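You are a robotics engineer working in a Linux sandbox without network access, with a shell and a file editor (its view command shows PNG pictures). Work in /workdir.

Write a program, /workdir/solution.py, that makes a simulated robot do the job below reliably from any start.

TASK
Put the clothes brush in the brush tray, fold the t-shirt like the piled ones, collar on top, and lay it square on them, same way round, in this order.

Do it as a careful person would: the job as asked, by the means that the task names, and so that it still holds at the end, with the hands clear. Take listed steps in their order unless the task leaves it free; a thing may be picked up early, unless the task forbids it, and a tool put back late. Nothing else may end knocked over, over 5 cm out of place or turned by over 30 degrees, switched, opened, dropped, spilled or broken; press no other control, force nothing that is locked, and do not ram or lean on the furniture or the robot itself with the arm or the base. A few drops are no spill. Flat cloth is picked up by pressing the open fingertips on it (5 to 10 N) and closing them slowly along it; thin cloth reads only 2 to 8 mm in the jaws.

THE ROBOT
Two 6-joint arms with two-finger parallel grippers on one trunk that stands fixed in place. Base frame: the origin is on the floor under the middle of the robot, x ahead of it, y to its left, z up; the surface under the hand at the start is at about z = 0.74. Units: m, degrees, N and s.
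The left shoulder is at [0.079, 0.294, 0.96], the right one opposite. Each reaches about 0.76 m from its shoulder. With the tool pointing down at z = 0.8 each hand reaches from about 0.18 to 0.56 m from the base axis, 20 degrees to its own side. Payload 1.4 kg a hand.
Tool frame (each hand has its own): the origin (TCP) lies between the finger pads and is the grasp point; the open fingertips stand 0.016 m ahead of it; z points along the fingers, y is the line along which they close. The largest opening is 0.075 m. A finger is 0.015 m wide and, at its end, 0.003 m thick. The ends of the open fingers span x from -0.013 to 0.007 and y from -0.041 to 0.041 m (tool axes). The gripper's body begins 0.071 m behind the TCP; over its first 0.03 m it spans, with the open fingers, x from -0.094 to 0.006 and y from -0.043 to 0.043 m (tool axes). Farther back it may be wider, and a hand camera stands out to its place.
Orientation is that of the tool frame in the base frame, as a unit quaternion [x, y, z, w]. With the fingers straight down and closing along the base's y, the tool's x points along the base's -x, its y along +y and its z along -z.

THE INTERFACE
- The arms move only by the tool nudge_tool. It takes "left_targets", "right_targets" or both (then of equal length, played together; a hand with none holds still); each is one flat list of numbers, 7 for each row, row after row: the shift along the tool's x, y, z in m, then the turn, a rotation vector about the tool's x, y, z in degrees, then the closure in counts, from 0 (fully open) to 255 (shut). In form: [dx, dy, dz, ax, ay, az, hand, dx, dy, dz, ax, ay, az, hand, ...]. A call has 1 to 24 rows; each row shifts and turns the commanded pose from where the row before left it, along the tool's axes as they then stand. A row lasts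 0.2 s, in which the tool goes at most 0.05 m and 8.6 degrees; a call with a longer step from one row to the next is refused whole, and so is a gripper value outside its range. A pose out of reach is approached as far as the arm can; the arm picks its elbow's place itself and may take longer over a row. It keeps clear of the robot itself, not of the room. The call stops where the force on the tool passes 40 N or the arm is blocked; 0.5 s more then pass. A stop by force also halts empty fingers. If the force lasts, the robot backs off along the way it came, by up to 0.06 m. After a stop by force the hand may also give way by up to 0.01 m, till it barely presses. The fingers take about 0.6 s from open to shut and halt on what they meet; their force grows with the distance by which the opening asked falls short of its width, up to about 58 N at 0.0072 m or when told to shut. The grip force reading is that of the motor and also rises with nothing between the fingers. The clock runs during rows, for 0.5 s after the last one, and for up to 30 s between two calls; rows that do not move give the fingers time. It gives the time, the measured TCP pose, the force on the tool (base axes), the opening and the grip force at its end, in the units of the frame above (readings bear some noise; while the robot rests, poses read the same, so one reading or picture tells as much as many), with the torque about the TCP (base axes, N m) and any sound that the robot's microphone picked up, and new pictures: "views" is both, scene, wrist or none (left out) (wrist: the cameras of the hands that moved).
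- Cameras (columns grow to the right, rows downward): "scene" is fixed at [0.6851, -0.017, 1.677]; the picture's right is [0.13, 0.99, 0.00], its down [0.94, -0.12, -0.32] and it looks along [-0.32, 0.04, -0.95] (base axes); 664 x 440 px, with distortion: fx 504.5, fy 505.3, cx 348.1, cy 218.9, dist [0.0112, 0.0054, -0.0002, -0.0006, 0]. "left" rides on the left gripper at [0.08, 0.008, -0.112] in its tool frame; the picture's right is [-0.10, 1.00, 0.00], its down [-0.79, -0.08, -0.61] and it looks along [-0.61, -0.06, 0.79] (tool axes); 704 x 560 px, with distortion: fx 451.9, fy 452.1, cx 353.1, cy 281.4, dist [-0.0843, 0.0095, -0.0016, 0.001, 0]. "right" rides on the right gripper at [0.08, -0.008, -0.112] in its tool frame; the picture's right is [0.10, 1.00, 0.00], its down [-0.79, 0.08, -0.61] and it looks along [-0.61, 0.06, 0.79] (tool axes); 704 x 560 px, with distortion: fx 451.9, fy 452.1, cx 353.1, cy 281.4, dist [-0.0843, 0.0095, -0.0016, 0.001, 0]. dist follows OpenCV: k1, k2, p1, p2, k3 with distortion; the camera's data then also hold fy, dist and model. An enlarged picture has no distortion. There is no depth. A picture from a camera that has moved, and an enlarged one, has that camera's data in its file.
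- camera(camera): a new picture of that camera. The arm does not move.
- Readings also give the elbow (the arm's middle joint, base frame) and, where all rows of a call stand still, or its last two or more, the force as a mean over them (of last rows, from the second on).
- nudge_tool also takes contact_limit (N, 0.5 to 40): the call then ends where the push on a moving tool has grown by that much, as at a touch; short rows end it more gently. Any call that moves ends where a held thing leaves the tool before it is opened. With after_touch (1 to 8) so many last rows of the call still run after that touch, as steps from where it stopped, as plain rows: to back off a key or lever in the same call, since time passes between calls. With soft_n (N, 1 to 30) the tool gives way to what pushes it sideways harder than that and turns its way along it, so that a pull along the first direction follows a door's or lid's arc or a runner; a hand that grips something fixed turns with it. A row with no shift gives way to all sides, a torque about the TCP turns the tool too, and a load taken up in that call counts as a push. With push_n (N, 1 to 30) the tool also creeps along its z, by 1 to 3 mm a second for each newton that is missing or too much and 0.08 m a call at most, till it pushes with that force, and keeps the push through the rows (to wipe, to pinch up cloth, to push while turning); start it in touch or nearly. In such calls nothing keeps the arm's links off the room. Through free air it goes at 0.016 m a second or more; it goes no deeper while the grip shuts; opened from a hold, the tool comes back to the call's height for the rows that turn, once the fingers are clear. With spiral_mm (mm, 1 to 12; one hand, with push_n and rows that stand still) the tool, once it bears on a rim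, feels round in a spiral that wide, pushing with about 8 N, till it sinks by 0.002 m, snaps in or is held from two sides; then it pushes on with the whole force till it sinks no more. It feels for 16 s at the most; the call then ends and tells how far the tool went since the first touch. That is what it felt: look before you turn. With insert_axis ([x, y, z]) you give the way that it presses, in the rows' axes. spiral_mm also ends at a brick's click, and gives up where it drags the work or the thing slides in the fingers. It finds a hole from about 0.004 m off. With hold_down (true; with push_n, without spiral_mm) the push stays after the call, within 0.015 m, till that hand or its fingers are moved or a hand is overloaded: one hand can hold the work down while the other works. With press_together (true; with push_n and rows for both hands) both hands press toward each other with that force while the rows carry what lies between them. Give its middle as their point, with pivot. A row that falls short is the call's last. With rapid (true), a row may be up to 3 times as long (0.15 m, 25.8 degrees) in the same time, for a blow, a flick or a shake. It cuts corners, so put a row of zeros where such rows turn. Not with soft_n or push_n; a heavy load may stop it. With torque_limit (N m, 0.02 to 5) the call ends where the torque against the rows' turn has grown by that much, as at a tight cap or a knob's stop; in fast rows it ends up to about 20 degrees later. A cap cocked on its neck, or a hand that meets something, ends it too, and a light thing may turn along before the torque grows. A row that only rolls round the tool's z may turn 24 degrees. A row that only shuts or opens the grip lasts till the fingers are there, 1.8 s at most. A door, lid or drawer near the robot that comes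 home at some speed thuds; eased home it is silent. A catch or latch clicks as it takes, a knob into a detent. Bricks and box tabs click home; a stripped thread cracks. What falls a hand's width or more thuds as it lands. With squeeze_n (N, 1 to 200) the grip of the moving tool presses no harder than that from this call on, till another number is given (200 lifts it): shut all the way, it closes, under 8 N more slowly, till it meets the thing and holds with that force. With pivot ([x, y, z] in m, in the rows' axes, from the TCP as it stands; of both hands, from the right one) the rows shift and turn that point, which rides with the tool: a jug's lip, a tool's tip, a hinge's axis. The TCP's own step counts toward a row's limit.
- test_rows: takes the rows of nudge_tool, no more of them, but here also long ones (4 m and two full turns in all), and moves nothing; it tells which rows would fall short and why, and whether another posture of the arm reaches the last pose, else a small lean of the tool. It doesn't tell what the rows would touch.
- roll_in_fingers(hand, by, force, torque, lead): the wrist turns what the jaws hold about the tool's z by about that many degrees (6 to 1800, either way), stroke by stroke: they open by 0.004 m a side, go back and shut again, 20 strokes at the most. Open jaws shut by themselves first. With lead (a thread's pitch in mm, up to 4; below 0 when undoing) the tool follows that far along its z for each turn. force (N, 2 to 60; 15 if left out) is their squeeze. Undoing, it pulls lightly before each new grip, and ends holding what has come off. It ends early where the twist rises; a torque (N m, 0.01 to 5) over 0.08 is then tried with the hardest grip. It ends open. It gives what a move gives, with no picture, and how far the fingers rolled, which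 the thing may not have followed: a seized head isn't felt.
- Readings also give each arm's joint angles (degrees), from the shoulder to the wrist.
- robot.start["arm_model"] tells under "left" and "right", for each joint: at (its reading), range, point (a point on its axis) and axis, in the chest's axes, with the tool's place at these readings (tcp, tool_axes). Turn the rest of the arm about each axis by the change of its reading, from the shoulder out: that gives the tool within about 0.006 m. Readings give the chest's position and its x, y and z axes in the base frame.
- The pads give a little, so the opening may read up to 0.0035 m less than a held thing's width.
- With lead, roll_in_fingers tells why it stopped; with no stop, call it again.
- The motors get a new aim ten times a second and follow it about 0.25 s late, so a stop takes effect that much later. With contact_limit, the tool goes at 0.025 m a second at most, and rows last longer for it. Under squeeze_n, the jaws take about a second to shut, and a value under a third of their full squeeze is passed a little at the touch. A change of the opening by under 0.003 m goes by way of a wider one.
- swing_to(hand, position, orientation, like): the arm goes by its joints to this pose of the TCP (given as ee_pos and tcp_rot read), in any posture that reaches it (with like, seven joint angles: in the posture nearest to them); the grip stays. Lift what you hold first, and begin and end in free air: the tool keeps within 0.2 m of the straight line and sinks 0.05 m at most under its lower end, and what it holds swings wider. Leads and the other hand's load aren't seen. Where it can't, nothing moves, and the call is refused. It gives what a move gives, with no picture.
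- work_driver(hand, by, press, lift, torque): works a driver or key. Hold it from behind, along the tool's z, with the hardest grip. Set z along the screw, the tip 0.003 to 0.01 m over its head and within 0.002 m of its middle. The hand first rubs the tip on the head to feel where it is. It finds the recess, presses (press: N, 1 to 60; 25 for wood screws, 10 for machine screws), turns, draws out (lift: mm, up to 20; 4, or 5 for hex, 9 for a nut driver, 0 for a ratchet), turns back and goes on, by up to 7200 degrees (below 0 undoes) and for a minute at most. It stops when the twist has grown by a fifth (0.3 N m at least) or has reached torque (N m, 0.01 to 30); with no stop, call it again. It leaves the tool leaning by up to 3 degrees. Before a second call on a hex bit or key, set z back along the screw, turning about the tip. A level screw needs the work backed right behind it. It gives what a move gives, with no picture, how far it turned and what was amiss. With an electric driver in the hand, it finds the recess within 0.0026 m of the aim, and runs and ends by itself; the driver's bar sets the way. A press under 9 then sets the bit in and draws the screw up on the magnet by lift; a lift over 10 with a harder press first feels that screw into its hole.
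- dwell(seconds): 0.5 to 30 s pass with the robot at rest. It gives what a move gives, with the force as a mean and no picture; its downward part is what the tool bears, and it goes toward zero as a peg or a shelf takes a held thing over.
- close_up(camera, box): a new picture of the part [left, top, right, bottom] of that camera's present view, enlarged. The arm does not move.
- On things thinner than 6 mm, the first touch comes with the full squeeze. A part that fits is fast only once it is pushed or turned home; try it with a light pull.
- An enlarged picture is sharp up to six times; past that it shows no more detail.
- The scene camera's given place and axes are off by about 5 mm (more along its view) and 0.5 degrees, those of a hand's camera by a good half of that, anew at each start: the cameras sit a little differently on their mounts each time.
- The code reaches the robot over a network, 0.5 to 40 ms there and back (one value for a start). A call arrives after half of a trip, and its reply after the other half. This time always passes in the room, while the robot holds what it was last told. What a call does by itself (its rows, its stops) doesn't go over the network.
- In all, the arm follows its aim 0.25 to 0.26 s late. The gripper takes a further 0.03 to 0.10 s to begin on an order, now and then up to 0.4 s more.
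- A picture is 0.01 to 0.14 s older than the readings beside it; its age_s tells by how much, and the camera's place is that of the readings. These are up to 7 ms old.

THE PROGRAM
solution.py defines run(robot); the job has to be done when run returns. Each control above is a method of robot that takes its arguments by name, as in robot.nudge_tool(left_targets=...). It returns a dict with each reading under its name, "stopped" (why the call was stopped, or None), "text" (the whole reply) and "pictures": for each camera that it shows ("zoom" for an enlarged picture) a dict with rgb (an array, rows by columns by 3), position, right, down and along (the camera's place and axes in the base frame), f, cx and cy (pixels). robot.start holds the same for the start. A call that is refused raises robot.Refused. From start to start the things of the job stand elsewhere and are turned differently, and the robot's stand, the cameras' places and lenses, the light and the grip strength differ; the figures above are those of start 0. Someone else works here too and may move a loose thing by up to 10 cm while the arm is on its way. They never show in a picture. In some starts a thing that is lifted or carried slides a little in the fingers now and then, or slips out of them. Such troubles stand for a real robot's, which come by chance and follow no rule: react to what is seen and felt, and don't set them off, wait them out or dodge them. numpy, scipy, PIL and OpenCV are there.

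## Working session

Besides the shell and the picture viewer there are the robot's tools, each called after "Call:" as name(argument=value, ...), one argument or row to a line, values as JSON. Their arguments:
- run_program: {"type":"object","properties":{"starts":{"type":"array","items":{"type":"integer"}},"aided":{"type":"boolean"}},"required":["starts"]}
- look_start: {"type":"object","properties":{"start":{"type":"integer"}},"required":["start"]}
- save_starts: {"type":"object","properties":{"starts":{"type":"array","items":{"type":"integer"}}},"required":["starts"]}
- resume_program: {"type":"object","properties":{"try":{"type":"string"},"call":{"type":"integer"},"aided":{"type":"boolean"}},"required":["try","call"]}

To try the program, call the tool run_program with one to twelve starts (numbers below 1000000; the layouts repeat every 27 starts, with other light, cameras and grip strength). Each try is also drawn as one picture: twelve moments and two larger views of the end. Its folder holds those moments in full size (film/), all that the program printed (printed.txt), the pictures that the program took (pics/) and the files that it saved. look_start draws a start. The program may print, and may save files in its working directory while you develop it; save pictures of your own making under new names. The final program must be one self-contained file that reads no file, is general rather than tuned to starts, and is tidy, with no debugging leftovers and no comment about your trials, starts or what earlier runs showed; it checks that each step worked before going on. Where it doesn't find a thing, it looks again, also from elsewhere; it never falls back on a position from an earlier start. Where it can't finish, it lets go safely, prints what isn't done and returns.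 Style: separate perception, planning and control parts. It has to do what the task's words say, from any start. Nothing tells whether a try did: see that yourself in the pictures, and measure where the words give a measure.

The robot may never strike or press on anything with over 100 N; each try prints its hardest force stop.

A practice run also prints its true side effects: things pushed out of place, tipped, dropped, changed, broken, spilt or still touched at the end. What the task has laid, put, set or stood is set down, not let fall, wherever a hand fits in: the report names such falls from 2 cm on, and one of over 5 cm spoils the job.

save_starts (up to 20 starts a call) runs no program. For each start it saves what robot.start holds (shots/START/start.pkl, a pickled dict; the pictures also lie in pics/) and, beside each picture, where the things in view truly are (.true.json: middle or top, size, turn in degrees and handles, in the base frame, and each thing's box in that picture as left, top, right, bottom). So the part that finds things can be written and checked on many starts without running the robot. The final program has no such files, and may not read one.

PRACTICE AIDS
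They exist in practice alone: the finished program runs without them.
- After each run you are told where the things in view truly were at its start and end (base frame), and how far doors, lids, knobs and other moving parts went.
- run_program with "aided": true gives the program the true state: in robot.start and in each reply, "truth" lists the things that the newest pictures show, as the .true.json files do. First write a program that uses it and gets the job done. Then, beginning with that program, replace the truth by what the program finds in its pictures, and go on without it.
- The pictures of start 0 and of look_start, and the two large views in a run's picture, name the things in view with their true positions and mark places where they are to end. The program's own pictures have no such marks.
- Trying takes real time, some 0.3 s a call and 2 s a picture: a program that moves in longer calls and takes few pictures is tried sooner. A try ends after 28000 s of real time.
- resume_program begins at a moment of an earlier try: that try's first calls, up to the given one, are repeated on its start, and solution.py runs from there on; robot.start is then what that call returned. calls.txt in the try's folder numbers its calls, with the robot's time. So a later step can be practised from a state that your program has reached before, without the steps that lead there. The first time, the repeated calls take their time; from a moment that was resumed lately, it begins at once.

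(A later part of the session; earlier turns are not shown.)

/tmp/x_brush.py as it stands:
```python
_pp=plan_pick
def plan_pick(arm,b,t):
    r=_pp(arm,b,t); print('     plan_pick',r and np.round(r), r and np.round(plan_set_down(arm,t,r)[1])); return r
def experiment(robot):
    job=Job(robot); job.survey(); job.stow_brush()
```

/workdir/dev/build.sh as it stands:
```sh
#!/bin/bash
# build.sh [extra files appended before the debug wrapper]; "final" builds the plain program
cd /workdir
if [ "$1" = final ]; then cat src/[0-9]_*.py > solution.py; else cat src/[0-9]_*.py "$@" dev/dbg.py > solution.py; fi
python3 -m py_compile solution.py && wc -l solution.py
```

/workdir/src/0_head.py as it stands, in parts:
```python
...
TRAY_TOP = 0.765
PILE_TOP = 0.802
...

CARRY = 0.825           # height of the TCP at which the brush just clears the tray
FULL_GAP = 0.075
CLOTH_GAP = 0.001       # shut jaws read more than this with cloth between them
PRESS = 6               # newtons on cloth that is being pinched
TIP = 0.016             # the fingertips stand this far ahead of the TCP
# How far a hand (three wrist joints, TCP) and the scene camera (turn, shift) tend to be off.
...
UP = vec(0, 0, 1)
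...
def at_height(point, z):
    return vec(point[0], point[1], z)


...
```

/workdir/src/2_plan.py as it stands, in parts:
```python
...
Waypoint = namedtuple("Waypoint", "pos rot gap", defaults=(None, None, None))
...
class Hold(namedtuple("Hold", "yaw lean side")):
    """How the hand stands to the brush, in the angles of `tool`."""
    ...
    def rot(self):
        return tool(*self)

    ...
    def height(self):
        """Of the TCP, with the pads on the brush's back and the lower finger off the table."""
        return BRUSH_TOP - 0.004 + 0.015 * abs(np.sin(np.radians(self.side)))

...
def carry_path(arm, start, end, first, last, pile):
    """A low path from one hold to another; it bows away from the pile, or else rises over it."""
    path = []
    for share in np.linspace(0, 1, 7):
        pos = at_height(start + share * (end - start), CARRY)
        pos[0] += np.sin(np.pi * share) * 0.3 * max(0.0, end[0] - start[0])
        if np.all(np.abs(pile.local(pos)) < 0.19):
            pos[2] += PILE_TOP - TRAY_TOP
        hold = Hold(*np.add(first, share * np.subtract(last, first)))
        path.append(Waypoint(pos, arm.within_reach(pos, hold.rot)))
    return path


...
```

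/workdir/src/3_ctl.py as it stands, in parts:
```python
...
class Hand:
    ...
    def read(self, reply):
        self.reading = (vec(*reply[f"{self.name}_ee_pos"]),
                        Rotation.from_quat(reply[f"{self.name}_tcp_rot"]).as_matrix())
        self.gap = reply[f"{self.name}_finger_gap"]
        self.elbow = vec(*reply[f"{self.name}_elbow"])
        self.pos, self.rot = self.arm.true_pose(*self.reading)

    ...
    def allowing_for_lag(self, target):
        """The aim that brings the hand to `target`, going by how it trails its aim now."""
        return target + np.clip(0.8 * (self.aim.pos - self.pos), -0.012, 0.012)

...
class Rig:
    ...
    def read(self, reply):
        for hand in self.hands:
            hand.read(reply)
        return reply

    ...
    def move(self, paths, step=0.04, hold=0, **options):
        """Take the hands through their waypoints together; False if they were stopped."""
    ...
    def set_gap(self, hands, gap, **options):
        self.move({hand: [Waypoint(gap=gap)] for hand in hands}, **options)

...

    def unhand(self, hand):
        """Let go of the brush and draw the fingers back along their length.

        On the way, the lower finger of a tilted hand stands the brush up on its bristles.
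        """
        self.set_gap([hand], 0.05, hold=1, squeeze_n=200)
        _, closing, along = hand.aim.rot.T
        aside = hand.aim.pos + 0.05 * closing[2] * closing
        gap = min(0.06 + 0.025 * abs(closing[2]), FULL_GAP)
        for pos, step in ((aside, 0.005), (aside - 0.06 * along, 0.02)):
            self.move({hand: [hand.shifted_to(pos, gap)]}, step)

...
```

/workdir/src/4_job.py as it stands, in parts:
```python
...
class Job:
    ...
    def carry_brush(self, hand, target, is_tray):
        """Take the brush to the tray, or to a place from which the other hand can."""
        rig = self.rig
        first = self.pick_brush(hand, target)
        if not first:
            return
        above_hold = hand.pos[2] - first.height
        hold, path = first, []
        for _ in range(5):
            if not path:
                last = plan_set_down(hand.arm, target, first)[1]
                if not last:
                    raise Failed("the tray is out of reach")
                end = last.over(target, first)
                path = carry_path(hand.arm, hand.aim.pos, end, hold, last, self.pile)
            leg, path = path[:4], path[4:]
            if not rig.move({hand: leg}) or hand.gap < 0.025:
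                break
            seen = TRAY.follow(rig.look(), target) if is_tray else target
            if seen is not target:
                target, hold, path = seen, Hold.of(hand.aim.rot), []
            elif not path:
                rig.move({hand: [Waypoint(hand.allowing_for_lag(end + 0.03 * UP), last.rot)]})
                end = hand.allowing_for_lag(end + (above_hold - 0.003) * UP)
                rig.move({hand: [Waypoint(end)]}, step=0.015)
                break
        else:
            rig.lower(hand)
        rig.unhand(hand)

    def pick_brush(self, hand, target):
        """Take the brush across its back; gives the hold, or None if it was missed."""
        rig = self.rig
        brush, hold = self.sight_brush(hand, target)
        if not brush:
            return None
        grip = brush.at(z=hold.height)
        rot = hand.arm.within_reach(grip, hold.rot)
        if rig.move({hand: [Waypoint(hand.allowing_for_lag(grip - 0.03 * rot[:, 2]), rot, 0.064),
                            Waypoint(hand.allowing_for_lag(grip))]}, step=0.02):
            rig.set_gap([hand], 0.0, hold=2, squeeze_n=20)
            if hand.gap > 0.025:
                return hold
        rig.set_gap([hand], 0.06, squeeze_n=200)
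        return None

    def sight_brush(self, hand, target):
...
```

```bash
cd /workdir; python3 - <<'E'
import re
def sub(f,a,b):
    s=open(f).read(); assert s.count(a)==1,(f,a,s.count(a)); open(f,'w').write(s.replace(a,b))
sub('src/0_head.py','CARRY = 0.825           #','CARRY = 0.82            #')
sub('src/0_head.py','''CLOTH_GAP = 0.001       # shut jaws read more than this with cloth between them
''','''CLOTH_GAP = 0.001       # shut jaws read more than this with cloth between them
BRUSH_GAP = 0.025       # and more than this with the brush
''')
sub('src/2_plan.py','BRUSH_TOP - 0.004 + 0.015','BRUSH_TOP - 0.01 + 0.015')
sub('src/3_ctl.py','''    def unhand(self, hand):
''','''    def seize(self, hand):
        """Shut the jaws on the brush and lift it at once, before its bristles work on the cloth."""
        hand.aim = hand.aim._replace(gap=0.0)
        lifts = np.cumsum([1, 1, 1, 1, 3, 4, 8, 13, 13]) / 1000
        self.move({hand: [Waypoint(hand.aim.pos + lift * UP) for lift in lifts]}, squeeze_n=20)
        return hand.gap > BRUSH_GAP

    def unhand(self, hand):
''')
sub('src/4_job.py','''        first = self.pick_brush(hand, target)
        if not first:
            return
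        above_hold = hand.pos[2] - first.height
''','''        first = self.reach_for_brush(hand, target)
        above_hold = hand.pos[2] - first.height if first else 0.0
        if not (first and rig.seize(hand)):
            rig.set_gap([hand], 0.06, squeeze_n=200)
            return
''')
sub('src/4_job.py','hand.gap < 0.025','hand.gap < BRUSH_GAP')
sub('src/4_job.py','''    def pick_brush(self, hand, target):
        """Take the brush across its back; gives the hold, or None if it was missed."""
        rig = self.rig
''','''    def reach_for_brush(self, hand, target):
        """Put the open jaws round the brush's back; gives the hold, or None if that failed."""
''')
sub('src/4_job.py','''        if rig.move({hand: [Waypoint(hand.allowing_for_lag(grip - 0.03 * rot[:, 2]), rot, 0.064),
                            Waypoint(hand.allowing_for_lag(grip))]}, step=0.02):
            rig.set_gap([hand], 0.0, hold=2, squeeze_n=20)
            if hand.gap > 0.025:
                return hold
        rig.set_gap([hand], 0.06, squeeze_n=200)
        return None
''','''        path = [Waypoint(hand.allowing_for_lag(grip - 0.03 * rot[:, 2]), rot, 0.064),
                Waypoint(hand.allowing_for_lag(grip))]
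        return hold if self.rig.move({hand: path}, step=0.02) else None
''')
E
dev/build.sh /tmp/x_brush.py
```

```text
1370 solution.py
```

Call:
run_program(
  starts=[112,116,31,4,7,10,0,20,23],
  aided=true,
)

```text
start 112: the program ran to its end; ended at 37 s after 39 calls; force stops 0; side effects: none; picture: runs/041_start112/film.png
truly, at the start (base frame, m): clothes brush middle [0.52, 0.09, 0.761], turned -25.0 degrees; brush tray top [0.721, -0.203, 0.744], turned -82.0 degrees; purple t-shirt middle [0.519, 0.19, 0.742], its own corners (two of the hem, then the upper outer ends) [[0.259, 0.008, 0.742], [0.259, 0.372, 0.743], [0.646, 0.465, 0.743], [0.646, -0.085, 0.743]], the middle of its top edge [0.743, 0.19, 0.742], 100% lying open; folded purple t-shirt middle [0.378, -0.247, 0.792], turned -90.0 degrees; folded purple t-shirt middle [0.378, -0.246, 0.771], turned -88.0 degrees; folded purple t-shirt middle [0.382, -0.253, 0.75], turned -91.0 degrees
truly, at the end (base frame, m): clothes brush middle [0.726, -0.201, 0.761], turned -67.0 degrees; brush tray top [0.72, -0.203, 0.744], turned -82.0 degrees; purple t-shirt middle [0.519, 0.19, 0.742], its own corners (two of the hem, then the upper outer ends) [[0.261, 0.007, 0.742], [0.259, 0.372, 0.742], [0.646, 0.465, 0.742], [0.645, -0.084, 0.742]], the middle of its top edge [0.743, 0.19, 0.742], 100% lying open; folded purple t-shirt middle [0.378, -0.247, 0.792], turned -90.0 degrees; folded purple t-shirt middle [0.378, -0.246, 0.771], turned -88.0 degrees; folded purple t-shirt middle [0.382, -0.253, 0.75], turned -91.0 degrees

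start 116: the program ran to its end; ended at 37 s after 39 calls; force stops 0; side effects: none; picture: runs/041_start116/film.png
truly, at the start (base frame, m): clothes brush middle [0.467, 0.062, 0.761], turned 0.0 degrees; brush tray top [0.658, -0.272, 0.744], turned -99.0 degrees; purple t-shirt middle [0.469, 0.14, 0.742], its own corners (two of the hem, then the upper outer ends) [[0.209, -0.042, 0.742], [0.209, 0.322, 0.743], [0.596, 0.415, 0.743], [0.596, -0.135, 0.743]], the middle of its top edge [0.693, 0.14, 0.742], 100% lying open; folded purple t-shirt middle [0.332, -0.261, 0.792], turned -92.0 degrees; folded purple t-shirt middle [0.329, -0.262, 0.771], turned -91.0 degrees; folded purple t-shirt middle [0.335, -0.27, 0.75], turned -94.0 degrees; brush tray middle [0.658, -0.272, 0.752], turned -99.0 degrees
truly, at the end (base frame, m): clothes brush middle [0.654, -0.278, 0.761], turned -98.0 degrees; brush tray top [0.658, -0.272, 0.744], turned -99.0 degrees; purple t-shirt middle [0.469, 0.14, 0.742], its own corners (two of the hem, then the upper outer ends) [[0.209, -0.042, 0.742], [0.209, 0.322, 0.742], [0.596, 0.415, 0.742], [0.596, -0.135, 0.743]], the middle of its top edge [0.693, 0.14, 0.742], 100% lying open; folded purple t-shirt middle [0.332, -0.261, 0.792], turned -92.0 degrees; folded purple t-shirt middle [0.329, -0.262, 0.771], turned -91.0 degrees; folded purple t-shirt middle [0.335, -0.27, 0.75], turned -94.0 degrees

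start 31: the program ran to its end; ended at 36 s after 39 calls; force stops 0; side effects: none; picture: runs/041_start31/film.png
truly, at the start (base frame, m): clothes brush middle [0.52, 0.09, 0.761], turned -25.0 degrees; brush tray top [0.721, -0.203, 0.744], turned -82.0 degrees; purple t-shirt middle [0.519, 0.19, 0.742], its own corners (two of the hem, then the upper outer ends) [[0.259, 0.008, 0.742], [0.259, 0.372, 0.743], [0.646, 0.465, 0.743], [0.646, -0.085, 0.743]], the middle of its top edge [0.743, 0.19, 0.742], 100% lying open; folded purple t-shirt middle [0.378, -0.247, 0.792], turned -90.0 degrees; folded purple t-shirt middle [0.378, -0.246, 0.771], turned -88.0 degrees; folded purple t-shirt middle [0.382, -0.253, 0.75], turned -91.0 degrees
truly, at the end (base frame, m): clothes brush middle [0.736, -0.194, 0.761], turned -76.0 degrees; brush tray top [0.721, -0.203, 0.744], turned -82.0 degrees; purple t-shirt middle [0.519, 0.191, 0.742], its own corners (two of the hem, then the upper outer ends) [[0.262, 0.007, 0.742], [0.259, 0.372, 0.742], [0.646, 0.465, 0.742], [0.643, -0.083, 0.742]], the middle of its top edge [0.743, 0.191, 0.742], 100% lying open; folded purple t-shirt middle [0.378, -0.247, 0.792], turned -90.0 degrees; folded purple t-shirt middle [0.378, -0.246, 0.771], turned -88.0 degrees; folded purple t-shirt middle [0.382, -0.253, 0.75], turned -91.0 degrees

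start 4: the program ran to its end; ended at 36 s after 39 calls; force stops 0; side effects: none; picture: runs/041_start4/film.png
truly, at the start (base frame, m): clothes brush middle [0.52, 0.09, 0.761], turned -25.0 degrees; brush tray top [0.721, -0.203, 0.744], turned -82.0 degrees; purple t-shirt middle [0.519, 0.19, 0.742], its own corners (two of the hem, then the upper outer ends) [[0.259, 0.008, 0.742], [0.259, 0.372, 0.743], [0.646, 0.465, 0.743], [0.646, -0.085, 0.743]], the middle of its top edge [0.743, 0.19, 0.742], 100% lying open; folded purple t-shirt middle [0.378, -0.247, 0.792], turned -90.0 degrees; folded purple t-shirt middle [0.378, -0.246, 0.771], turned -88.0 degrees; folded purple t-shirt middle [0.382, -0.253, 0.75], turned -91.0 degrees
truly, at the end (base frame, m): clothes brush middle [0.74, -0.197, 0.761], turned -76.0 degrees; brush tray top [0.721, -0.203, 0.744], turned -82.0 degrees; purple t-shirt middle [0.519, 0.19, 0.742], its own corners (two of the hem, then the upper outer ends) [[0.26, 0.008, 0.742], [0.259, 0.372, 0.742], [0.646, 0.465, 0.742], [0.646, -0.084, 0.742]], the middle of its top edge [0.743, 0.19, 0.742], 100% lying open; folded purple t-shirt middle [0.378, -0.247, 0.792], turned -90.0 degrees; folded purple t-shirt middle [0.378, -0.246, 0.771], turned -88.0 degrees; folded purple t-shirt middle [0.382, -0.253, 0.75], turned -91.0 degrees

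start 7: the program ran to its end; ended at 36 s after 39 calls; force stops 0; side effects: none; picture: runs/041_start7/film.png
truly, at the start (base frame, m): clothes brush middle [0.517, 0.097, 0.761], turned -12.0 degrees; brush tray top [0.658, -0.208, 0.744], turned -121.0 degrees; purple t-shirt middle [0.519, 0.19, 0.742], its own corners (two of the hem, then the upper outer ends) [[0.259, 0.008, 0.742], [0.259, 0.372, 0.743], [0.646, 0.465, 0.743], [0.646, -0.085, 0.743]], the middle of its top edge [0.743, 0.19, 0.742], 100% lying open; folded purple t-shirt middle [0.383, -0.24, 0.792], turned -88.0 degrees; folded purple t-shirt middle [0.384, -0.238, 0.771], turned -87.0 degrees; folded purple t-shirt middle [0.388, -0.245, 0.75], turned -90.0 degrees
truly, at the end (base frame, m): clothes brush middle [0.647, -0.204, 0.761], turned 49.0 degrees; brush tray top [0.654, -0.205, 0.744], turned -120.0 degrees; purple t-shirt middle [0.519, 0.19, 0.742], its own corners (two of the hem, then the upper outer ends) [[0.26, 0.008, 0.742], [0.259, 0.372, 0.742], [0.646, 0.465, 0.742], [0.645, -0.084, 0.742]], the middle of its top edge [0.743, 0.19, 0.742], 100% lying open; folded purple t-shirt middle [0.383, -0.24, 0.792], turned -88.0 degrees; folded purple t-shirt middle [0.384, -0.238, 0.771], turned -87.0 degrees; folded purple t-shirt middle [0.388, -0.245, 0.75], turned -90.0 degrees

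start 10: the program ran to its end; ended at 52 s after 52 calls; force stops 0; side effects: none; picture: runs/041_start10/film.png
truly, at the start (base frame, m): clothes brush middle [0.47, 0.09, 0.761], turned -25.0 degrees; brush tray top [0.685, -0.241, 0.744], turned -52.0 degrees; purple t-shirt middle [0.469, 0.19, 0.742], its own corners (two of the hem, then the upper outer ends) [[0.209, 0.008, 0.742], [0.209, 0.372, 0.743], [0.596, 0.465, 0.743], [0.596, -0.085, 0.743]], the middle of its top edge [0.693, 0.19, 0.742], 100% lying open; folded purple t-shirt middle [0.333, -0.254, 0.792], turned -89.0 degrees; folded purple t-shirt middle [0.334, -0.252, 0.771], turned -88.0 degrees; folded purple t-shirt middle [0.337, -0.259, 0.75], turned -90.0 degrees; brush tray middle [0.685, -0.241, 0.752], turned -52.0 degrees
truly, at the end (base frame, m): clothes brush middle [0.683, -0.239, 0.761], turned -52.0 degrees; brush tray top [0.684, -0.241, 0.744], turned -51.0 degrees; purple t-shirt middle [0.469, 0.19, 0.742], its own corners (two of the hem, then the upper outer ends) [[0.209, 0.008, 0.742], [0.209, 0.372, 0.742], [0.596, 0.465, 0.742], [0.596, -0.084, 0.742]], the middle of its top edge [0.693, 0.19, 0.742], 100% lying open; folded purple t-shirt middle [0.333, -0.254, 0.792], turned -89.0 degrees; folded purple t-shirt middle [0.334, -0.252, 0.771], turned -88.0 degrees; folded purple t-shirt middle [0.337, -0.259, 0.75], turned -90.0 degrees

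start 0: the program ran to its end; ended at 35 s after 39 calls; force stops 0; side effects: none; picture: runs/041_start0/film.png
truly, at the start (base frame, m): clothes brush middle [0.47, 0.14, 0.761], turned -25.0 degrees; brush tray top [0.613, -0.196, 0.744], turned -108.0 degrees; purple t-shirt middle [0.469, 0.24, 0.742], its own corners (two of the hem, then the upper outer ends) [[0.209, 0.058, 0.742], [0.209, 0.422, 0.743], [0.596, 0.515, 0.743], [0.596, -0.035, 0.743]], the middle of its top edge [0.693, 0.24, 0.742], 100% lying open; folded purple t-shirt middle [0.334, -0.216, 0.792], turned -90.0 degrees; folded purple t-shirt middle [0.334, -0.214, 0.771], turned -89.0 degrees; folded purple t-shirt middle [0.337, -0.222, 0.75], turned -91.0 degrees; brush tray middle [0.613, -0.196, 0.752], turned -108.0 degrees
truly, at the end (base frame, m): clothes brush middle [0.62, -0.196, 0.761], turned -108.0 degrees; brush tray top [0.613, -0.196, 0.744], turned -108.0 degrees; purple t-shirt middle [0.466, 0.233, 0.742], its own corners (two of the hem, then the upper outer ends) [[0.206, 0.055, 0.742], [0.213, 0.419, 0.742], [0.593, 0.505, 0.742], [0.59, -0.042, 0.742]], the middle of its top edge [0.688, 0.23, 0.742], 100% lying open; folded purple t-shirt middle [0.334, -0.216, 0.792], turned -90.0 degrees; folded purple t-shirt middle [0.334, -0.214, 0.771], turned -89.0 degrees; folded purple t-shirt middle [0.337, -0.222, 0.75], turned -91.0 degrees

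start 20: the program ran to its end; ended at 36 s after 39 calls; force stops 0; side effects: none; picture: runs/041_start20/film.png
truly, at the start (base frame, m): clothes brush middle [0.52, 0.09, 0.761], turned -25.0 degrees; brush tray top [0.643, -0.305, 0.744], turned -102.0 degrees; purple t-shirt middle [0.519, 0.19, 0.742], its own corners (two of the hem, then the upper outer ends) [[0.259, 0.008, 0.742], [0.259, 0.372, 0.743], [0.646, 0.465, 0.743], [0.646, -0.085, 0.743]], the middle of its top edge [0.743, 0.19, 0.742], 100% lying open; folded purple t-shirt middle [0.375, -0.238, 0.792], turned -89.0 degrees; folded purple t-shirt middle [0.376, -0.235, 0.771], turned -87.0 degrees; folded purple t-shirt middle [0.38, -0.243, 0.75], turned -90.0 degrees; brush tray middle [0.643, -0.305, 0.752], turned -102.0 degrees
truly, at the end (base frame, m): clothes brush middle [0.652, -0.311, 0.761], turned -104.0 degrees; brush tray top [0.643, -0.305, 0.744], turned -102.0 degrees; purple t-shirt middle [0.519, 0.19, 0.742], its own corners (two of the hem, then the upper outer ends) [[0.259, 0.008, 0.742], [0.259, 0.372, 0.742], [0.646, 0.465, 0.742], [0.646, -0.085, 0.742]], the middle of its top edge [0.743, 0.19, 0.742], 100% lying open; folded purple t-shirt middle [0.375, -0.238, 0.792], turned -89.0 degrees; folded purple t-shirt middle [0.376, -0.235, 0.771], turned -87.0 degrees; folded purple t-shirt middle [0.38, -0.243, 0.75], turned -90.0 degrees

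start 23: the program ran to its end; ended at 35 s after 39 calls; force stops 0; side effects: none; picture: runs/041_start23/film.png
truly, at the start (base frame, m): clothes brush middle [0.472, 0.038, 0.761], turned -12.0 degrees; brush tray top [0.662, -0.302, 0.744], turned -90.0 degrees; purple t-shirt middle [0.469, 0.14, 0.742], its own corners (two of the hem, then the upper outer ends) [[0.209, -0.042, 0.742], [0.209, 0.322, 0.743], [0.596, 0.415, 0.743], [0.596, -0.135, 0.743]], the middle of its top edge [0.693, 0.14, 0.742], 100% lying open; folded purple t-shirt middle [0.334, -0.242, 0.792], turned -88.0 degrees; folded purple t-shirt middle [0.336, -0.239, 0.771], turned -87.0 degrees; folded purple t-shirt middle [0.339, -0.247, 0.75], turned -90.0 degrees
truly, at the end (base frame, m): clothes brush middle [0.652, -0.322, 0.761], turned -92.0 degrees; brush tray top [0.66, -0.302, 0.744], turned -90.0 degrees; purple t-shirt middle [0.469, 0.14, 0.742], its own corners (two of the hem, then the upper outer ends) [[0.209, -0.042, 0.742], [0.209, 0.322, 0.743], [0.596, 0.415, 0.743], [0.596, -0.135, 0.743]], the middle of its top edge [0.693, 0.14, 0.742], 100% lying open; folded purple t-shirt middle [0.334, -0.242, 0.792], turned -88.0 degrees; folded purple t-shirt middle [0.336, -0.239, 0.771], turned -87.0 degrees; folded purple t-shirt middle [0.339, -0.247, 0.75], turned -90.0 degrees
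```

```bash
cd /workdir; for s in 112 116 31 4 7 10 0 20 23; do echo "## $s"; awk '/===== stow_brush/{p=1} p' runs/041_start$s/log.txt | grep -E "plan_pick|seize|TRUE clothes|gap" | grep -A2 -E "seize|plan_pick" | grep -vE "^--" | cut -c1-150 | grep -E "plan_pick|seize|gap|TRUE" | tail -5; done; echo; awk '/===== stow_brush/{p=1} p' runs/041_start10/log.txt | cut -c1-190
```

```text
## 112
       r [0.49  0.088 0.902] e[-1  3  2] a2 F[-2 -2  1] gap 0.0751
       r [0.484 0.08  0.825] e[-7 -5  0] a2 F[-1  0  2] gap 0.0751
[26] nudge <seize<carry_brush<stow_brush t=24.2 real=52 
       r [0.529 0.099 0.818] e[1 2 1] a1 F[-6 -5  0] gap 0.0439
       r [ 0.67  -0.058  0.819] e[-4  0 -1] a1 F[-8 -5  1] gap 0.0439
## 116
       r [0.453 0.051 0.903] e[1 2 3] a1 F[-7 -6 -2] gap 0.075
       r [0.449 0.045 0.831] e[-2 -3  1] a1 F[2 2 1] gap 0.075
[26] nudge <seize<carry_brush<stow_brush t=23.1 real=42 
       r [0.461 0.056 0.811] e[ 0  0 -5] a0 F[ 5  4 -2] gap 0.044
       r [ 0.605 -0.107  0.818] e[-4  1 -2] a2 F[-6 -2 -1] gap 0.044
## 31
       r [0.514 0.071 0.902] e[0 0 2] a2 F[-7 -6 -2] gap 0.0751
       r [0.508 0.068 0.833] e[-6 -3  2] a1 F[ 0 -1  1] gap 0.0751
[26] nudge <seize<carry_brush<stow_brush t=23.6 real=53 
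       r [0.529 0.095 0.813] e[ 1  2 -4] a1 F[ 2  0 -2] gap 0.0437
       r [ 0.674 -0.062  0.813] e[-1 -3 -7] a2 F[10  4 -2] gap 0.0437
## 4
       r [0.493 0.083 0.901] e[-4  1  1] a2 F[0 1 1] gap 0.0749
       r [0.489 0.079 0.829] e[-8 -3  1] a2 F[0 0 2] gap 0.0749
[26] nudge <seize<carry_brush<stow_brush t=23.1 real=49 
       r [0.53  0.096 0.814] e[ 3  1 -4] a1 F[-1 -1 -2] gap 0.0447
       r [ 0.673 -0.057  0.819] e[-4  0 -1] a2 F[-6 -3  0] gap 0.0442
## 7
       r [0.486 0.104 0.902] e[-2  2  2] a2 F[-5 -5 -1] gap 0.0749
       r [0.479 0.098 0.824] e[-9 -4 -1] a2 F[0 0 2] gap 0.0749
[26] nudge <seize<carry_brush<stow_brush t=23.6 real=52 
       r [0.522 0.113 0.813] e[ 0 -1 -5] a0 F[ 0  0 -3] gap 0.0434
       r [ 0.625 -0.046  0.821] e[ 0 -3  1] a3 F[ 0 -1  1] gap 0.0434
## 10
       r [0.523 0.022 0.902] e[-1  4  2] a2 F[-6 -6 -2] gap 0.0655
       r [0.515 0.015 0.826] e[-9 -3  2] a2 F[-1 -1  1] gap 0.0747
[39] nudge <seize<carry_brush<stow_brush t=39.8 real=79 
       r [0.558 0.015 0.811] e[ 1  2 -4] a1 F[ 4  4 -3] gap 0.0438
       r [ 0.653 -0.118  0.82 ] e[-1 -2  0] a1 F[-9 -4  0] gap 0.0438
## 0
       r [0.463 0.125 0.903] e[1 1 3] a2 F[-5 -7 -1] gap 0.075
       r [0.457 0.123 0.832] e[-5 -1  1] a1 F[1 2 1] gap 0.075
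[26] nudge <seize<carry_brush<stow_brush t=23.6 real=56 
       r [0.478 0.148 0.814] e[ 1 -1 -4] a0 F[ 0  0 -3] gap 0.0444
       r [ 0.576 -0.025  0.815] e[-6  0 -5] a2 F[ 8  5 -3] gap 0.0444
## 20
       r [0.511 0.08  0.903] e[0 2 3] a2 F[-6 -6 -2] gap 0.0751
       r [0.509 0.072 0.833] e[-2 -6  2] a2 F[0 0 1] gap 0.0751
[26] nudge <seize<carry_brush<stow_brush t=23.6 real=53 
       r [0.516 0.091 0.813] e[ 1  1 -5] a0 F[ 0  0 -3] gap 0.0451
       r [ 0.611 -0.107  0.816] e[-4 -1 -4] a1 F[-5 -2 -1] gap 0.0451
## 23
       r [0.456 0.037 0.904] e[1 4 4] a2 F[-1 -1  0] gap 0.0747
       r [0.449 0.03  0.832] e[-5 -2  2] a1 F[0 0 2] gap 0.0747
[26] nudge <seize<carry_brush<stow_brush t=23.2 real=40 
       r [0.469 0.039 0.809] e[ 1  1 -5] a0 F[ 0  0 -2] gap 0.0426
       r [ 0.606 -0.132  0.82 ] e[-6  1  0] a2 F[-9 -3  0] gap 0.0426

===== stow_brush [] after call 21
     plan_pick [-25.  30.   4.] [-52.  30.  16.]
     plan_pick [-25.  30.   4.] [-52.  30.  16.]
[22] swing <fly<sight_brush<reach_for_brush t=17.9 real=31 
       r [0.443 0.1   0.901] e[-1  4  1] a2 F[-5 -8 -2] gap 0.0752
[23] nudge <sight_brush<reach_for_brush<carry_brush t=18.9 real=32 
       r [0.438 0.096 0.824] e[-5  0  1] a1 F[-5 -6  1] gap 0.0752
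[24] cam right <sight_brush<reach_for_brush<carry_brush
     fit BRUSH (0.468 0.088 -25.0) -> (0.462 0.093 -24.3) 0.83
[25] nudge <reach_for_brush<carry_brush<stow_brush t=20.3 real=35 
       r [0.471 0.088 0.77 ] e[-3 -2  1] a1 F[-5 -7  2] gap 0.064
[26] nudge <seize<carry_brush<stow_brush t=23.4 real=46 
       r [0.473 0.09  0.814] e[0 0 0] a0 F[ 4  4 -1] gap 0.0414
[27] nudge <carry_brush<stow_brush<experiment t=26.1 real=51 stopped in row 8 (right hand): the held thing left the tool; the commanded pose is now the measured one
       r [ 0.635 -0.081  0.818] e[-3 -3 -2] a1 F[6 2 0] gap 0.0225 stopped in row 8 (right hand): the held thing left the tool; the commanded pose is now the measured one
[28] nudge <set_gap<unhand<carry_brush t=27.6 real=53 
       r [ 0.635 -0.081  0.818] e[ 0 -1 -1] a0 F[-2 -1 -2] gap 0.0507
[29] nudge <unhand<carry_brush<stow_brush t=28.7 real=55 
       r [ 0.641 -0.07   0.825] e[0 2 4] a1 F[1 0 1] gap 0.0655
[30] nudge <unhand<carry_brush<stow_brush t=29.9 real=56 
       r [ 0.609 -0.058  0.869] e[ 1  3 -1] a1 F[8 5 0] gap 0.0655
[31] nudge <rise<park<stow_brush t=30.7 real=56 
       r [ 0.607 -0.059  0.877] e[-1  2 -3] a1 F[ 7  3 -1] gap 0.0655
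[32] swing <fly<park<stow_brush t=32.3 real=58 
       r [ 0.239 -0.542  0.95 ] e[-1 -2  0] a2 F[ 3 -3  1] gap 0.0655
[33] cam scene <locate<stow_brush<experiment
        TRUE clothes brush {'centre': [0.552, 0.011, 0.761], 'yaw': -30.0, 'tilt': 0}
        TRUE purple t-shirt {'centre': [0.469, 0.19, 0.742], 'corners': [[0.596, 0.465, 0.742], [0.209, 0.372, 0.743], [0.209, 0.008, 0.742], [0.596, -0.085, 0.742]], 'top_z': 0.747, 'neck':
     fit TRAY (0.682 -0.244 127.8) -> (0.680 -0.244 128.1) 1.00
[34] cam scene <locate<stow_brush<experiment
     fit BRUSH (0.520 -0.060 0.0) -> (0.549 0.010 -30.3) 0.91
     plan_pick [-30.  30.   8.] [-52.  30.  16.]
     plan_pick [-30.  30.   8.] [-52.  30.  16.]
[35] swing <fly<sight_brush<reach_for_brush t=35.1 real=63 
       r [0.523 0.022 0.902] e[-1  4  2] a2 F[-6 -6 -2] gap 0.0655
[36] nudge <sight_brush<reach_for_brush<carry_brush t=36.0 real=63 
       r [0.515 0.015 0.826] e[-9 -3  2] a2 F[-1 -1  1] gap 0.0747
[37] cam right <sight_brush<reach_for_brush<carry_brush
     fit BRUSH (0.549 0.010 -30.3) -> (0.553 0.010 -32.2) 0.91
[38] nudge <reach_for_brush<carry_brush<stow_brush t=37.4 real=67 
       r [0.554 0.013 0.77 ] e[-3 -1  1] a1 F[-8 -6  2] gap 0.0638
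[39] nudge <seize<carry_brush<stow_brush t=39.8 real=79 
       r [0.558 0.015 0.811] e[ 1  2 -4] a1 F[ 4  4 -3] gap 0.0438
[40] nudge <carry_brush<stow_brush<experiment t=41.8 real=81 
       r [ 0.653 -0.118  0.82 ] e[-1 -2  0] a1 F[-9 -4  0] gap 0.0438
[41] cam scene <carry_brush<stow_brush<experiment
        TRUE clothes brush {'centre': [0.651, -0.118, 0.809], 'yaw': -41.0, 'tilt': 6}
        TRUE purple t-shirt {'centre': [0.469, 0.19, 0.742], 'corners': [[0.596, 0.465, 0.742], [0.209, 0.372, 0.742], [0.209, 0.008, 0.742], [0.596, -0.084, 0.742]], 'top_z': 0.746, 'neck':
     fit TRAY (0.680 -0.244 128.1) -> (0.679 -0.238 130.0) 0.97
     fit TRAY (0.680 -0.244 128.1) -> (0.678 -0.238 127.2) 0.97
[42] nudge <carry_brush<stow_brush<experiment t=43.5 real=85 
       r [ 0.672 -0.247  0.814] e[-5 -1 -6] a2 F[11  0 -1] gap 0.0434
[43] cam scene <carry_brush<stow_brush<experiment
        TRUE clothes brush {'centre': [0.669, -0.245, 0.801], 'yaw': -52.0, 'tilt': 6}
     fit TRAY (0.680 -0.244 128.1) -> (0.681 -0.239 125.5) 0.80
     fit TRAY (0.680 -0.244 128.1) -> (0.681 -0.239 125.4) 0.84
[44] nudge <carry_brush<stow_brush<experiment t=44.3 real=87 
       r [ 0.678 -0.246  0.809] e[-3 -2  0] a1 F[-10  -1   0] gap 0.0434
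[45] nudge <carry_brush<stow_brush<experiment t=45.5 real=88 
       r [ 0.679 -0.245  0.774] e[-1 -2  5] a1 F[-2  0  5] gap 0.0435
[46] nudge <set_gap<unhand<carry_brush t=47.4 real=90 
       r [ 0.681 -0.246  0.775] e[ 0 -3  6] a1 F[0 0 0] gap 0.0496
[47] nudge <unhand<carry_brush<stow_brush t=48.6 real=91 
       r [ 0.692 -0.234  0.776] e[1 1 3] a1 F[-10  -3   0] gap 0.0668
[48] nudge <unhand<carry_brush<stow_brush t=49.9 real=93 
       r [ 0.66  -0.219  0.82 ] e[-1  1 -3] a1 F[ 9  2 -1] gap 0.0668
[49] nudge <rise<park<stow_brush t=50.8 real=94 
       r [ 0.666 -0.219  0.879] e[ 6  2 -1] a1 F[ 1  1 -2] gap 0.0668
[50] swing <fly<park<stow_brush t=52.2 real=95 
       r [ 0.24  -0.543  0.95 ] e[ 0 -3  0] a2 F[ 2 -3  0] gap 0.0668
[51] cam scene <locate<stow_brush<experiment
        TRUE clothes brush {'centre': [0.683, -0.239, 0.761], 'yaw': -52.0, 'tilt': 0}
     fit TRAY (0.680 -0.244 128.1) -> (0.679 -0.243 128.1) 1.00
[52] cam scene <locate<stow_brush<experiment
     fit BRUSH (0.520 -0.060 0.0) -> (0.676 -0.236 -52.6) 1.00
```

```bash
cd /workdir; python3 - <<'E'
def sub(f,a,b):
    s=open(f).read(); assert s.count(a)==1,(f,a,s.count(a)); open(f,'w').write(s.replace(a,b))
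sub('src/0_head.py','CARRY = 0.82            # height of the TCP at which the brush just clears the tray','CARRY = 0.045           # lifted by this much, the brush just clears the rim of the tray')
sub('src/2_plan.py','''        pos = at_height(start + share * (end - start), CARRY)
''','''        hold = Hold(*np.add(first, share * np.subtract(last, first)))
        pos = at_height(start + share * (end - start), hold.height + CARRY)
''')
sub('src/2_plan.py','''            pos[2] += PILE_TOP - TRAY_TOP
        hold = Hold(*np.add(first, share * np.subtract(last, first)))
''','''            pos[2] += PILE_TOP - TRAY_TOP
''')
E
dev/build.sh final; awk 'length>100' solution.py
```

```text
1253 solution.py
```

Call:
run_program(
  starts=[119,120,121,122,123,124,125,126,127,128],
)

```text
start 119: the program ran to its end; ended at 171 s after 144 calls; force stops 0; side effects: none; picture: runs/042_start119/film.png
truly, at the start (base frame, m): clothes brush middle [0.462, 0.094, 0.761], turned -26.0 degrees; brush tray top [0.587, -0.259, 0.744], turned -108.0 degrees; purple t-shirt middle [0.469, 0.19, 0.742], its own corners (two of the hem, then the upper outer ends) [[0.209, 0.008, 0.742], [0.209, 0.372, 0.743], [0.596, 0.465, 0.743], [0.596, -0.085, 0.743]], the middle of its top edge [0.693, 0.19, 0.742], 100% lying open; folded purple t-shirt middle [0.334, -0.263, 0.792], turned -91.0 degrees; folded purple t-shirt middle [0.332, -0.263, 0.771], turned -90.0 degrees; folded purple t-shirt middle [0.337, -0.271, 0.75], turned -93.0 degrees; brush tray middle [0.587, -0.259, 0.752], turned -108.0 degrees
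truly, at the end (base frame, m): clothes brush middle [0.577, -0.254, 0.761], turned 70.0 degrees; brush tray top [0.587, -0.259, 0.744], turned -108.0 degrees; purple t-shirt middle [0.324, -0.259, 0.818], its own corners (two of the hem, then the upper outer ends) [[0.403, -0.203, 0.809], [0.424, -0.33, 0.809], [0.363, -0.281, 0.807], [0.375, -0.3, 0.832]], the middle of its top edge [0.451, -0.277, 0.803], 28% lying open; folded purple t-shirt middle [0.334, -0.263, 0.792], turned -91.0 degrees; folded purple t-shirt middle [0.332, -0.263, 0.771], turned -90.0 degrees; folded purple t-shirt middle [0.337, -0.271, 0.75], turned -93.0 degrees

start 120: the program ran to its end; ended at 152 s after 127 calls; force stops 0; side effects: none; picture: runs/042_start120/film.png
truly, at the start (base frame, m): clothes brush middle [0.47, 0.14, 0.761], turned -25.0 degrees; brush tray top [0.592, -0.197, 0.744], turned -90.0 degrees; purple t-shirt middle [0.469, 0.24, 0.742], its own corners (two of the hem, then the upper outer ends) [[0.209, 0.058, 0.742], [0.209, 0.422, 0.743], [0.596, 0.515, 0.743], [0.596, -0.035, 0.743]], the middle of its top edge [0.693, 0.24, 0.742], 100% lying open; folded purple t-shirt middle [0.331, -0.204, 0.792], turned -93.0 degrees; folded purple t-shirt middle [0.328, -0.205, 0.771], turned -92.0 degrees; folded purple t-shirt middle [0.334, -0.213, 0.75], turned -95.0 degrees; brush tray middle [0.592, -0.197, 0.752], turned -90.0 degrees
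truly, at the end (base frame, m): clothes brush middle [0.596, -0.19, 0.761], turned -90.0 degrees; brush tray top [0.592, -0.197, 0.744], turned -90.0 degrees; purple t-shirt middle [0.324, -0.201, 0.819], its own corners (two of the hem, then the upper outer ends) [[0.411, -0.113, 0.831], [0.403, -0.28, 0.805], [0.362, -0.178, 0.817], [0.367, -0.26, 0.837]], the middle of its top edge [0.44, -0.222, 0.804], 27% lying open; folded purple t-shirt middle [0.331, -0.204, 0.792], turned -93.0 degrees; folded purple t-shirt middle [0.328, -0.205, 0.771], turned -92.0 degrees; folded purple t-shirt middle [0.334, -0.213, 0.75], turned -95.0 degrees

start 121: the program ran to its end; ended at 175 s after 142 calls; force stops 0; side effects: none; picture: runs/042_start121/film.png
truly, at the start (base frame, m): clothes brush middle [0.47, 0.04, 0.761], turned -25.0 degrees; brush tray top [0.586, -0.294, 0.744], turned -65.0 degrees; purple t-shirt middle [0.469, 0.14, 0.742], its own corners (two of the hem, then the upper outer ends) [[0.209, -0.042, 0.742], [0.209, 0.322, 0.743], [0.596, 0.415, 0.743], [0.596, -0.135, 0.743]], the middle of its top edge [0.693, 0.14, 0.742], 100% lying open; folded purple t-shirt middle [0.327, -0.315, 0.792], turned -89.0 degrees; folded purple t-shirt middle [0.328, -0.314, 0.771], turned -88.0 degrees; folded purple t-shirt middle [0.331, -0.321, 0.75], turned -91.0 degrees; brush tray middle [0.586, -0.294, 0.752], turned -65.0 degrees
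truly, at the end (base frame, m): clothes brush middle [0.579, -0.301, 0.761], turned -64.0 degrees; brush tray top [0.586, -0.294, 0.744], turned -65.0 degrees; purple t-shirt middle [0.325, -0.316, 0.813], its own corners (two of the hem, then the upper outer ends) [[0.439, -0.193, 0.791], [0.421, -0.411, 0.804], [0.376, -0.304, 0.809], [0.376, -0.366, 0.825]], the middle of its top edge [0.441, -0.321, 0.804], 31% lying open; folded purple t-shirt middle [0.327, -0.315, 0.792], turned -89.0 degrees; folded purple t-shirt middle [0.328, -0.314, 0.771], turned -88.0 degrees; folded purple t-shirt middle [0.331, -0.321, 0.75], turned -91.0 degrees

start 122: the program ran to its end; ended at 162 s after 129 calls; force stops 0; side effects: none; picture: runs/042_start122/film.png
truly, at the start (base frame, m): clothes brush middle [0.465, 0.134, 0.761], turned 5.0 degrees; brush tray top [0.595, -0.227, 0.744], turned -72.0 degrees; purple t-shirt middle [0.469, 0.24, 0.742], its own corners (two of the hem, then the upper outer ends) [[0.209, 0.058, 0.742], [0.209, 0.422, 0.743], [0.596, 0.515, 0.743], [0.596, -0.035, 0.743]], the middle of its top edge [0.693, 0.24, 0.742], 100% lying open; folded purple t-shirt middle [0.334, -0.216, 0.792], turned -90.0 degrees; folded purple t-shirt middle [0.334, -0.214, 0.771], turned -89.0 degrees; folded purple t-shirt middle [0.337, -0.222, 0.75], turned -91.0 degrees; brush tray middle [0.595, -0.227, 0.752], turned -72.0 degrees
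truly, at the end (base frame, m): clothes brush middle [0.589, -0.222, 0.761], turned -73.0 degrees; brush tray top [0.595, -0.227, 0.744], turned -72.0 degrees; purple t-shirt middle [0.328, -0.206, 0.814], its own corners (two of the hem, then the upper outer ends) [[0.453, -0.107, 0.8], [0.408, -0.296, 0.816], [0.38, -0.202, 0.807], [0.367, -0.26, 0.82]], the middle of its top edge [0.45, -0.213, 0.804], 30% lying open; folded purple t-shirt middle [0.334, -0.216, 0.792], turned -90.0 degrees; folded purple t-shirt middle [0.334, -0.214, 0.771], turned -89.0 degrees; folded purple t-shirt middle [0.337, -0.222, 0.75], turned -91.0 degrees

start 123: the program ran to its end; ended at 173 s after 143 calls; force stops 0; side effects: none; picture: runs/042_start123/film.png
truly, at the start (base frame, m): clothes brush middle [0.47, 0.14, 0.761], turned -25.0 degrees; brush tray top [0.569, -0.2, 0.744], turned -95.0 degrees; purple t-shirt middle [0.469, 0.24, 0.742], its own corners (two of the hem, then the upper outer ends) [[0.209, 0.058, 0.742], [0.209, 0.422, 0.743], [0.596, 0.515, 0.743], [0.596, -0.035, 0.743]], the middle of its top edge [0.693, 0.24, 0.742], 100% lying open; folded purple t-shirt middle [0.334, -0.216, 0.792], turned -90.0 degrees; folded purple t-shirt middle [0.334, -0.214, 0.771], turned -89.0 degrees; folded purple t-shirt middle [0.337, -0.222, 0.75], turned -91.0 degrees; brush tray middle [0.569, -0.2, 0.752], turned -95.0 degrees
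truly, at the end (base frame, m): clothes brush middle [0.565, -0.199, 0.761], turned 84.0 degrees; brush tray top [0.568, -0.2, 0.744], turned -95.0 degrees; purple t-shirt middle [0.322, -0.21, 0.813], its own corners (two of the hem, then the upper outer ends) [[0.449, -0.133, 0.814], [0.446, -0.289, 0.814], [0.372, -0.183, 0.807], [0.357, -0.264, 0.815]], the middle of its top edge [0.438, -0.222, 0.81], 29% lying open; folded purple t-shirt middle [0.334, -0.216, 0.792], turned -90.0 degrees; folded purple t-shirt middle [0.334, -0.214, 0.771], turned -89.0 degrees; folded purple t-shirt middle [0.337, -0.222, 0.75], turned -91.0 degrees

start 124: the program ran to its end; ended at 176 s after 144 calls; force stops 0; side effects: none; picture: runs/042_start124/film.png
truly, at the start (base frame, m): clothes brush middle [0.47, 0.037, 0.761], turned -14.0 degrees; brush tray top [0.659, -0.282, 0.744], turned -106.0 degrees; purple t-shirt middle [0.469, 0.14, 0.742], its own corners (two of the hem, then the upper outer ends) [[0.209, -0.042, 0.742], [0.209, 0.322, 0.743], [0.596, 0.415, 0.743], [0.596, -0.135, 0.743]], the middle of its top edge [0.693, 0.14, 0.742], 100% lying open; folded purple t-shirt middle [0.331, -0.314, 0.792], turned -88.0 degrees; folded purple t-shirt middle [0.332, -0.312, 0.771], turned -87.0 degrees; folded purple t-shirt middle [0.336, -0.319, 0.75], turned -90.0 degrees; brush tray middle [0.659, -0.282, 0.752], turned -106.0 degrees
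truly, at the end (base frame, m): clothes brush middle [0.647, -0.289, 0.761], turned -104.0 degrees; brush tray top [0.659, -0.282, 0.744], turned -106.0 degrees; purple t-shirt middle [0.312, -0.323, 0.816], its own corners (two of the hem, then the upper outer ends) [[0.41, -0.246, 0.814], [0.404, -0.425, 0.793], [0.369, -0.325, 0.81], [0.359, -0.346, 0.821]], the middle of its top edge [0.428, -0.309, 0.804], 29% lying open; folded purple t-shirt middle [0.331, -0.314, 0.792], turned -88.0 degrees; folded purple t-shirt middle [0.332, -0.312, 0.771], turned -87.0 degrees; folded purple t-shirt middle [0.336, -0.319, 0.75], turned -90.0 degrees

start 125: the program ran to its end; ended at 191 s after 155 calls; force stops 0; side effects: none; picture: runs/042_start125/film.png
truly, at the start (base frame, m): clothes brush middle [0.47, 0.04, 0.761], turned -25.0 degrees; brush tray top [0.644, -0.334, 0.744], turned -93.0 degrees; purple t-shirt middle [0.469, 0.14, 0.742], its own corners (two of the hem, then the upper outer ends) [[0.209, -0.042, 0.742], [0.209, 0.322, 0.743], [0.596, 0.415, 0.743], [0.596, -0.135, 0.743]], the middle of its top edge [0.693, 0.14, 0.742], 100% lying open; folded purple t-shirt middle [0.331, -0.301, 0.792], turned -89.0 degrees; folded purple t-shirt middle [0.332, -0.299, 0.771], turned -88.0 degrees
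truly, at the end (base frame, m): clothes brush middle [0.652, -0.346, 0.761], turned -91.0 degrees; brush tray top [0.644, -0.334, 0.744], turned -93.0 degrees; purple t-shirt middle [0.327, -0.302, 0.814], its own corners (two of the hem, then the upper outer ends) [[0.455, -0.223, 0.805], [0.436, -0.404, 0.805], [0.383, -0.297, 0.81], [0.379, -0.308, 0.82]], the middle of its top edge [0.444, -0.308, 0.804], 31% lying open; folded purple t-shirt middle [0.331, -0.301, 0.792], turned -89.0 degrees; folded purple t-shirt middle [0.332, -0.299, 0.771], turned -88.0 degrees; folded purple t-shirt middle [0.335, -0.307, 0.75], turned -90.0 degrees

start 126: the program ran to its end; ended at 151 s after 129 calls; force stops 0; side effects: none; picture: runs/042_start126/film.png
truly, at the start (base frame, m): clothes brush middle [0.47, 0.14, 0.761], turned -25.0 degrees; brush tray top [0.621, -0.244, 0.744], turned -101.0 degrees; purple t-shirt middle [0.469, 0.24, 0.742], its own corners (two of the hem, then the upper outer ends) [[0.209, 0.058, 0.742], [0.209, 0.422, 0.743], [0.596, 0.515, 0.743], [0.596, -0.035, 0.743]], the middle of its top edge [0.693, 0.24, 0.742], 100% lying open; folded purple t-shirt middle [0.333, -0.228, 0.792], turned -91.0 degrees; folded purple t-shirt middle [0.331, -0.228, 0.771], turned -90.0 degrees; folded purple t-shirt middle [0.336, -0.235, 0.75], turned -92.0 degrees; brush tray middle [0.621, -0.244, 0.752], turned -101.0 degrees
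truly, at the end (base frame, m): clothes brush middle [0.629, -0.236, 0.761], turned -92.0 degrees; brush tray top [0.621, -0.244, 0.744], turned -101.0 degrees; purple t-shirt middle [0.326, -0.222, 0.814], its own corners (two of the hem, then the upper outer ends) [[0.456, -0.142, 0.808], [0.44, -0.328, 0.809], [0.371, -0.212, 0.807], [0.366, -0.252, 0.814]], the middle of its top edge [0.443, -0.232, 0.806], 30% lying open; folded purple t-shirt middle [0.333, -0.228, 0.792], turned -91.0 degrees; folded purple t-shirt middle [0.331, -0.228, 0.771], turned -90.0 degrees; folded purple t-shirt middle [0.336, -0.235, 0.75], turned -92.0 degrees

start 127: the program ran to its end; ended at 150 s after 130 calls; force stops 0; side effects: none; picture: runs/042_start127/film.png
truly, at the start (base frame, m): clothes brush middle [0.47, 0.09, 0.761], turned -25.0 degrees; brush tray top [0.588, -0.279, 0.744], turned -65.0 degrees; purple t-shirt middle [0.469, 0.19, 0.742], its own corners (two of the hem, then the upper outer ends) [[0.209, 0.008, 0.742], [0.209, 0.372, 0.743], [0.596, 0.465, 0.743], [0.596, -0.085, 0.743]], the middle of its top edge [0.693, 0.19, 0.742], 100% lying open; folded purple t-shirt middle [0.326, -0.256, 0.792], turned -90.0 degrees; folded purple t-shirt middle [0.327, -0.255, 0.771], turned -89.0 degrees; folded purple t-shirt middle [0.33, -0.263, 0.75], turned -91.0 degrees; brush tray middle [0.588, -0.279, 0.752], turned -65.0 degrees
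truly, at the end (base frame, m): clothes brush middle [0.586, -0.271, 0.761], turned -65.0 degrees; brush tray top [0.588, -0.279, 0.744], turned -65.0 degrees; purple t-shirt middle [0.321, -0.248, 0.817], its own corners (two of the hem, then the upper outer ends) [[0.435, -0.195, 0.809], [0.388, -0.335, 0.823], [0.372, -0.248, 0.813], [0.36, -0.285, 0.82]], the middle of its top edge [0.432, -0.244, 0.804], 27% lying open; folded purple t-shirt middle [0.326, -0.256, 0.792], turned -90.0 degrees; folded purple t-shirt middle [0.327, -0.255, 0.771], turned -89.0 degrees; folded purple t-shirt middle [0.33, -0.263, 0.75], turned -91.0 degrees

start 128: the program ran to its end; ended at 157 s after 132 calls; force stops 0; side effects: none; picture: runs/042_start128/film.png
truly, at the start (base frame, m): clothes brush middle [0.52, 0.09, 0.761], turned -25.0 degrees; brush tray top [0.643, -0.305, 0.744], turned -102.0 degrees; purple t-shirt middle [0.519, 0.19, 0.742], its own corners (two of the hem, then the upper outer ends) [[0.259, 0.008, 0.742], [0.259, 0.372, 0.743], [0.646, 0.465, 0.743], [0.646, -0.085, 0.743]], the middle of its top edge [0.743, 0.19, 0.742], 100% lying open; folded purple t-shirt middle [0.375, -0.238, 0.792], turned -89.0 degrees; folded purple t-shirt middle [0.376, -0.235, 0.771], turned -87.0 degrees; folded purple t-shirt middle [0.38, -0.243, 0.75], turned -90.0 degrees; brush tray middle [0.643, -0.305, 0.752], turned -102.0 degrees
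truly, at the end (base frame, m): clothes brush middle [0.65, -0.303, 0.761], turned -103.0 degrees; brush tray top [0.643, -0.305, 0.744], turned -102.0 degrees; purple t-shirt middle [0.374, -0.222, 0.814], its own corners (two of the hem, then the upper outer ends) [[0.462, -0.143, 0.818], [0.481, -0.315, 0.811], [0.428, -0.2, 0.807], [0.422, -0.251, 0.814]], the middle of its top edge [0.494, -0.205, 0.8], 30% lying open; folded purple t-shirt middle [0.375, -0.238, 0.792], turned -89.0 degrees; folded purple t-shirt middle [0.376, -0.235, 0.771], turned -87.0 degrees; folded purple t-shirt middle [0.38, -0.243, 0.75], turned -90.0 degrees
```

```bash
cd /workdir; cp solution.py /tmp/solution_042.py; cat runs/042_start*/printed.txt; cat dev/ends2.py; PX=380 python3 dev/ends2.py 042 5
```

```text
# ends2.py TRY [cols]: top-down crops round pile and tray from the last scene picture of each start
import sys
exec(open('/workdir/dev/off.py').read())
from view import loadpic
tiles=[]; px=int(os.environ.get('PX',300)); half=0.17
for d in sorted(glob.glob(f'/workdir/runs/{sys.argv[1]}_start*'),key=lambda d:int(d.split('start')[1])):
    s=int(d.split('start')[1]); t=things(s%27); p=Place(*t['pile']['centre'][:2],t['pile']['yaw']+90)
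    v=View(loadpic(sorted(glob.glob(d+'/pics/*_scene.png'))[-1]),np.eye(4),[]); c=p.at(z=0.815)
    a=np.linspace(half,-half,px); g=c+np.stack([*np.meshgrid(a,a,indexing='ij'),np.zeros((px,px))],-1)
    col,row,_=v.project(g); im=cv2.remap(v.picture['rgb'],col.astype('f4'),row.astype('f4'),cv2.INTER_CUBIC)
    for q in PILE.outline(p)[0]: cv2.circle(im,(int((half-(q[1]-c[1]))/2/half*px),int((half-(q[0]-c[0]))/2/half*px)),1,(0,255,0),-1)
    cv2.putText(im,str(s),(4,16),0,0.55,(255,255,0),2); tiles.append(im)
n=int(sys.argv[2]) if len(sys.argv)>2 else 5
tiles+=[tiles[0]*0]*(-len(tiles)%n)
cv2.imwrite('/tmp/m.png',np.vstack([np.hstack(tiles[i:i+n]) for i in range(0,len(tiles),n)])[...,::-1])
```

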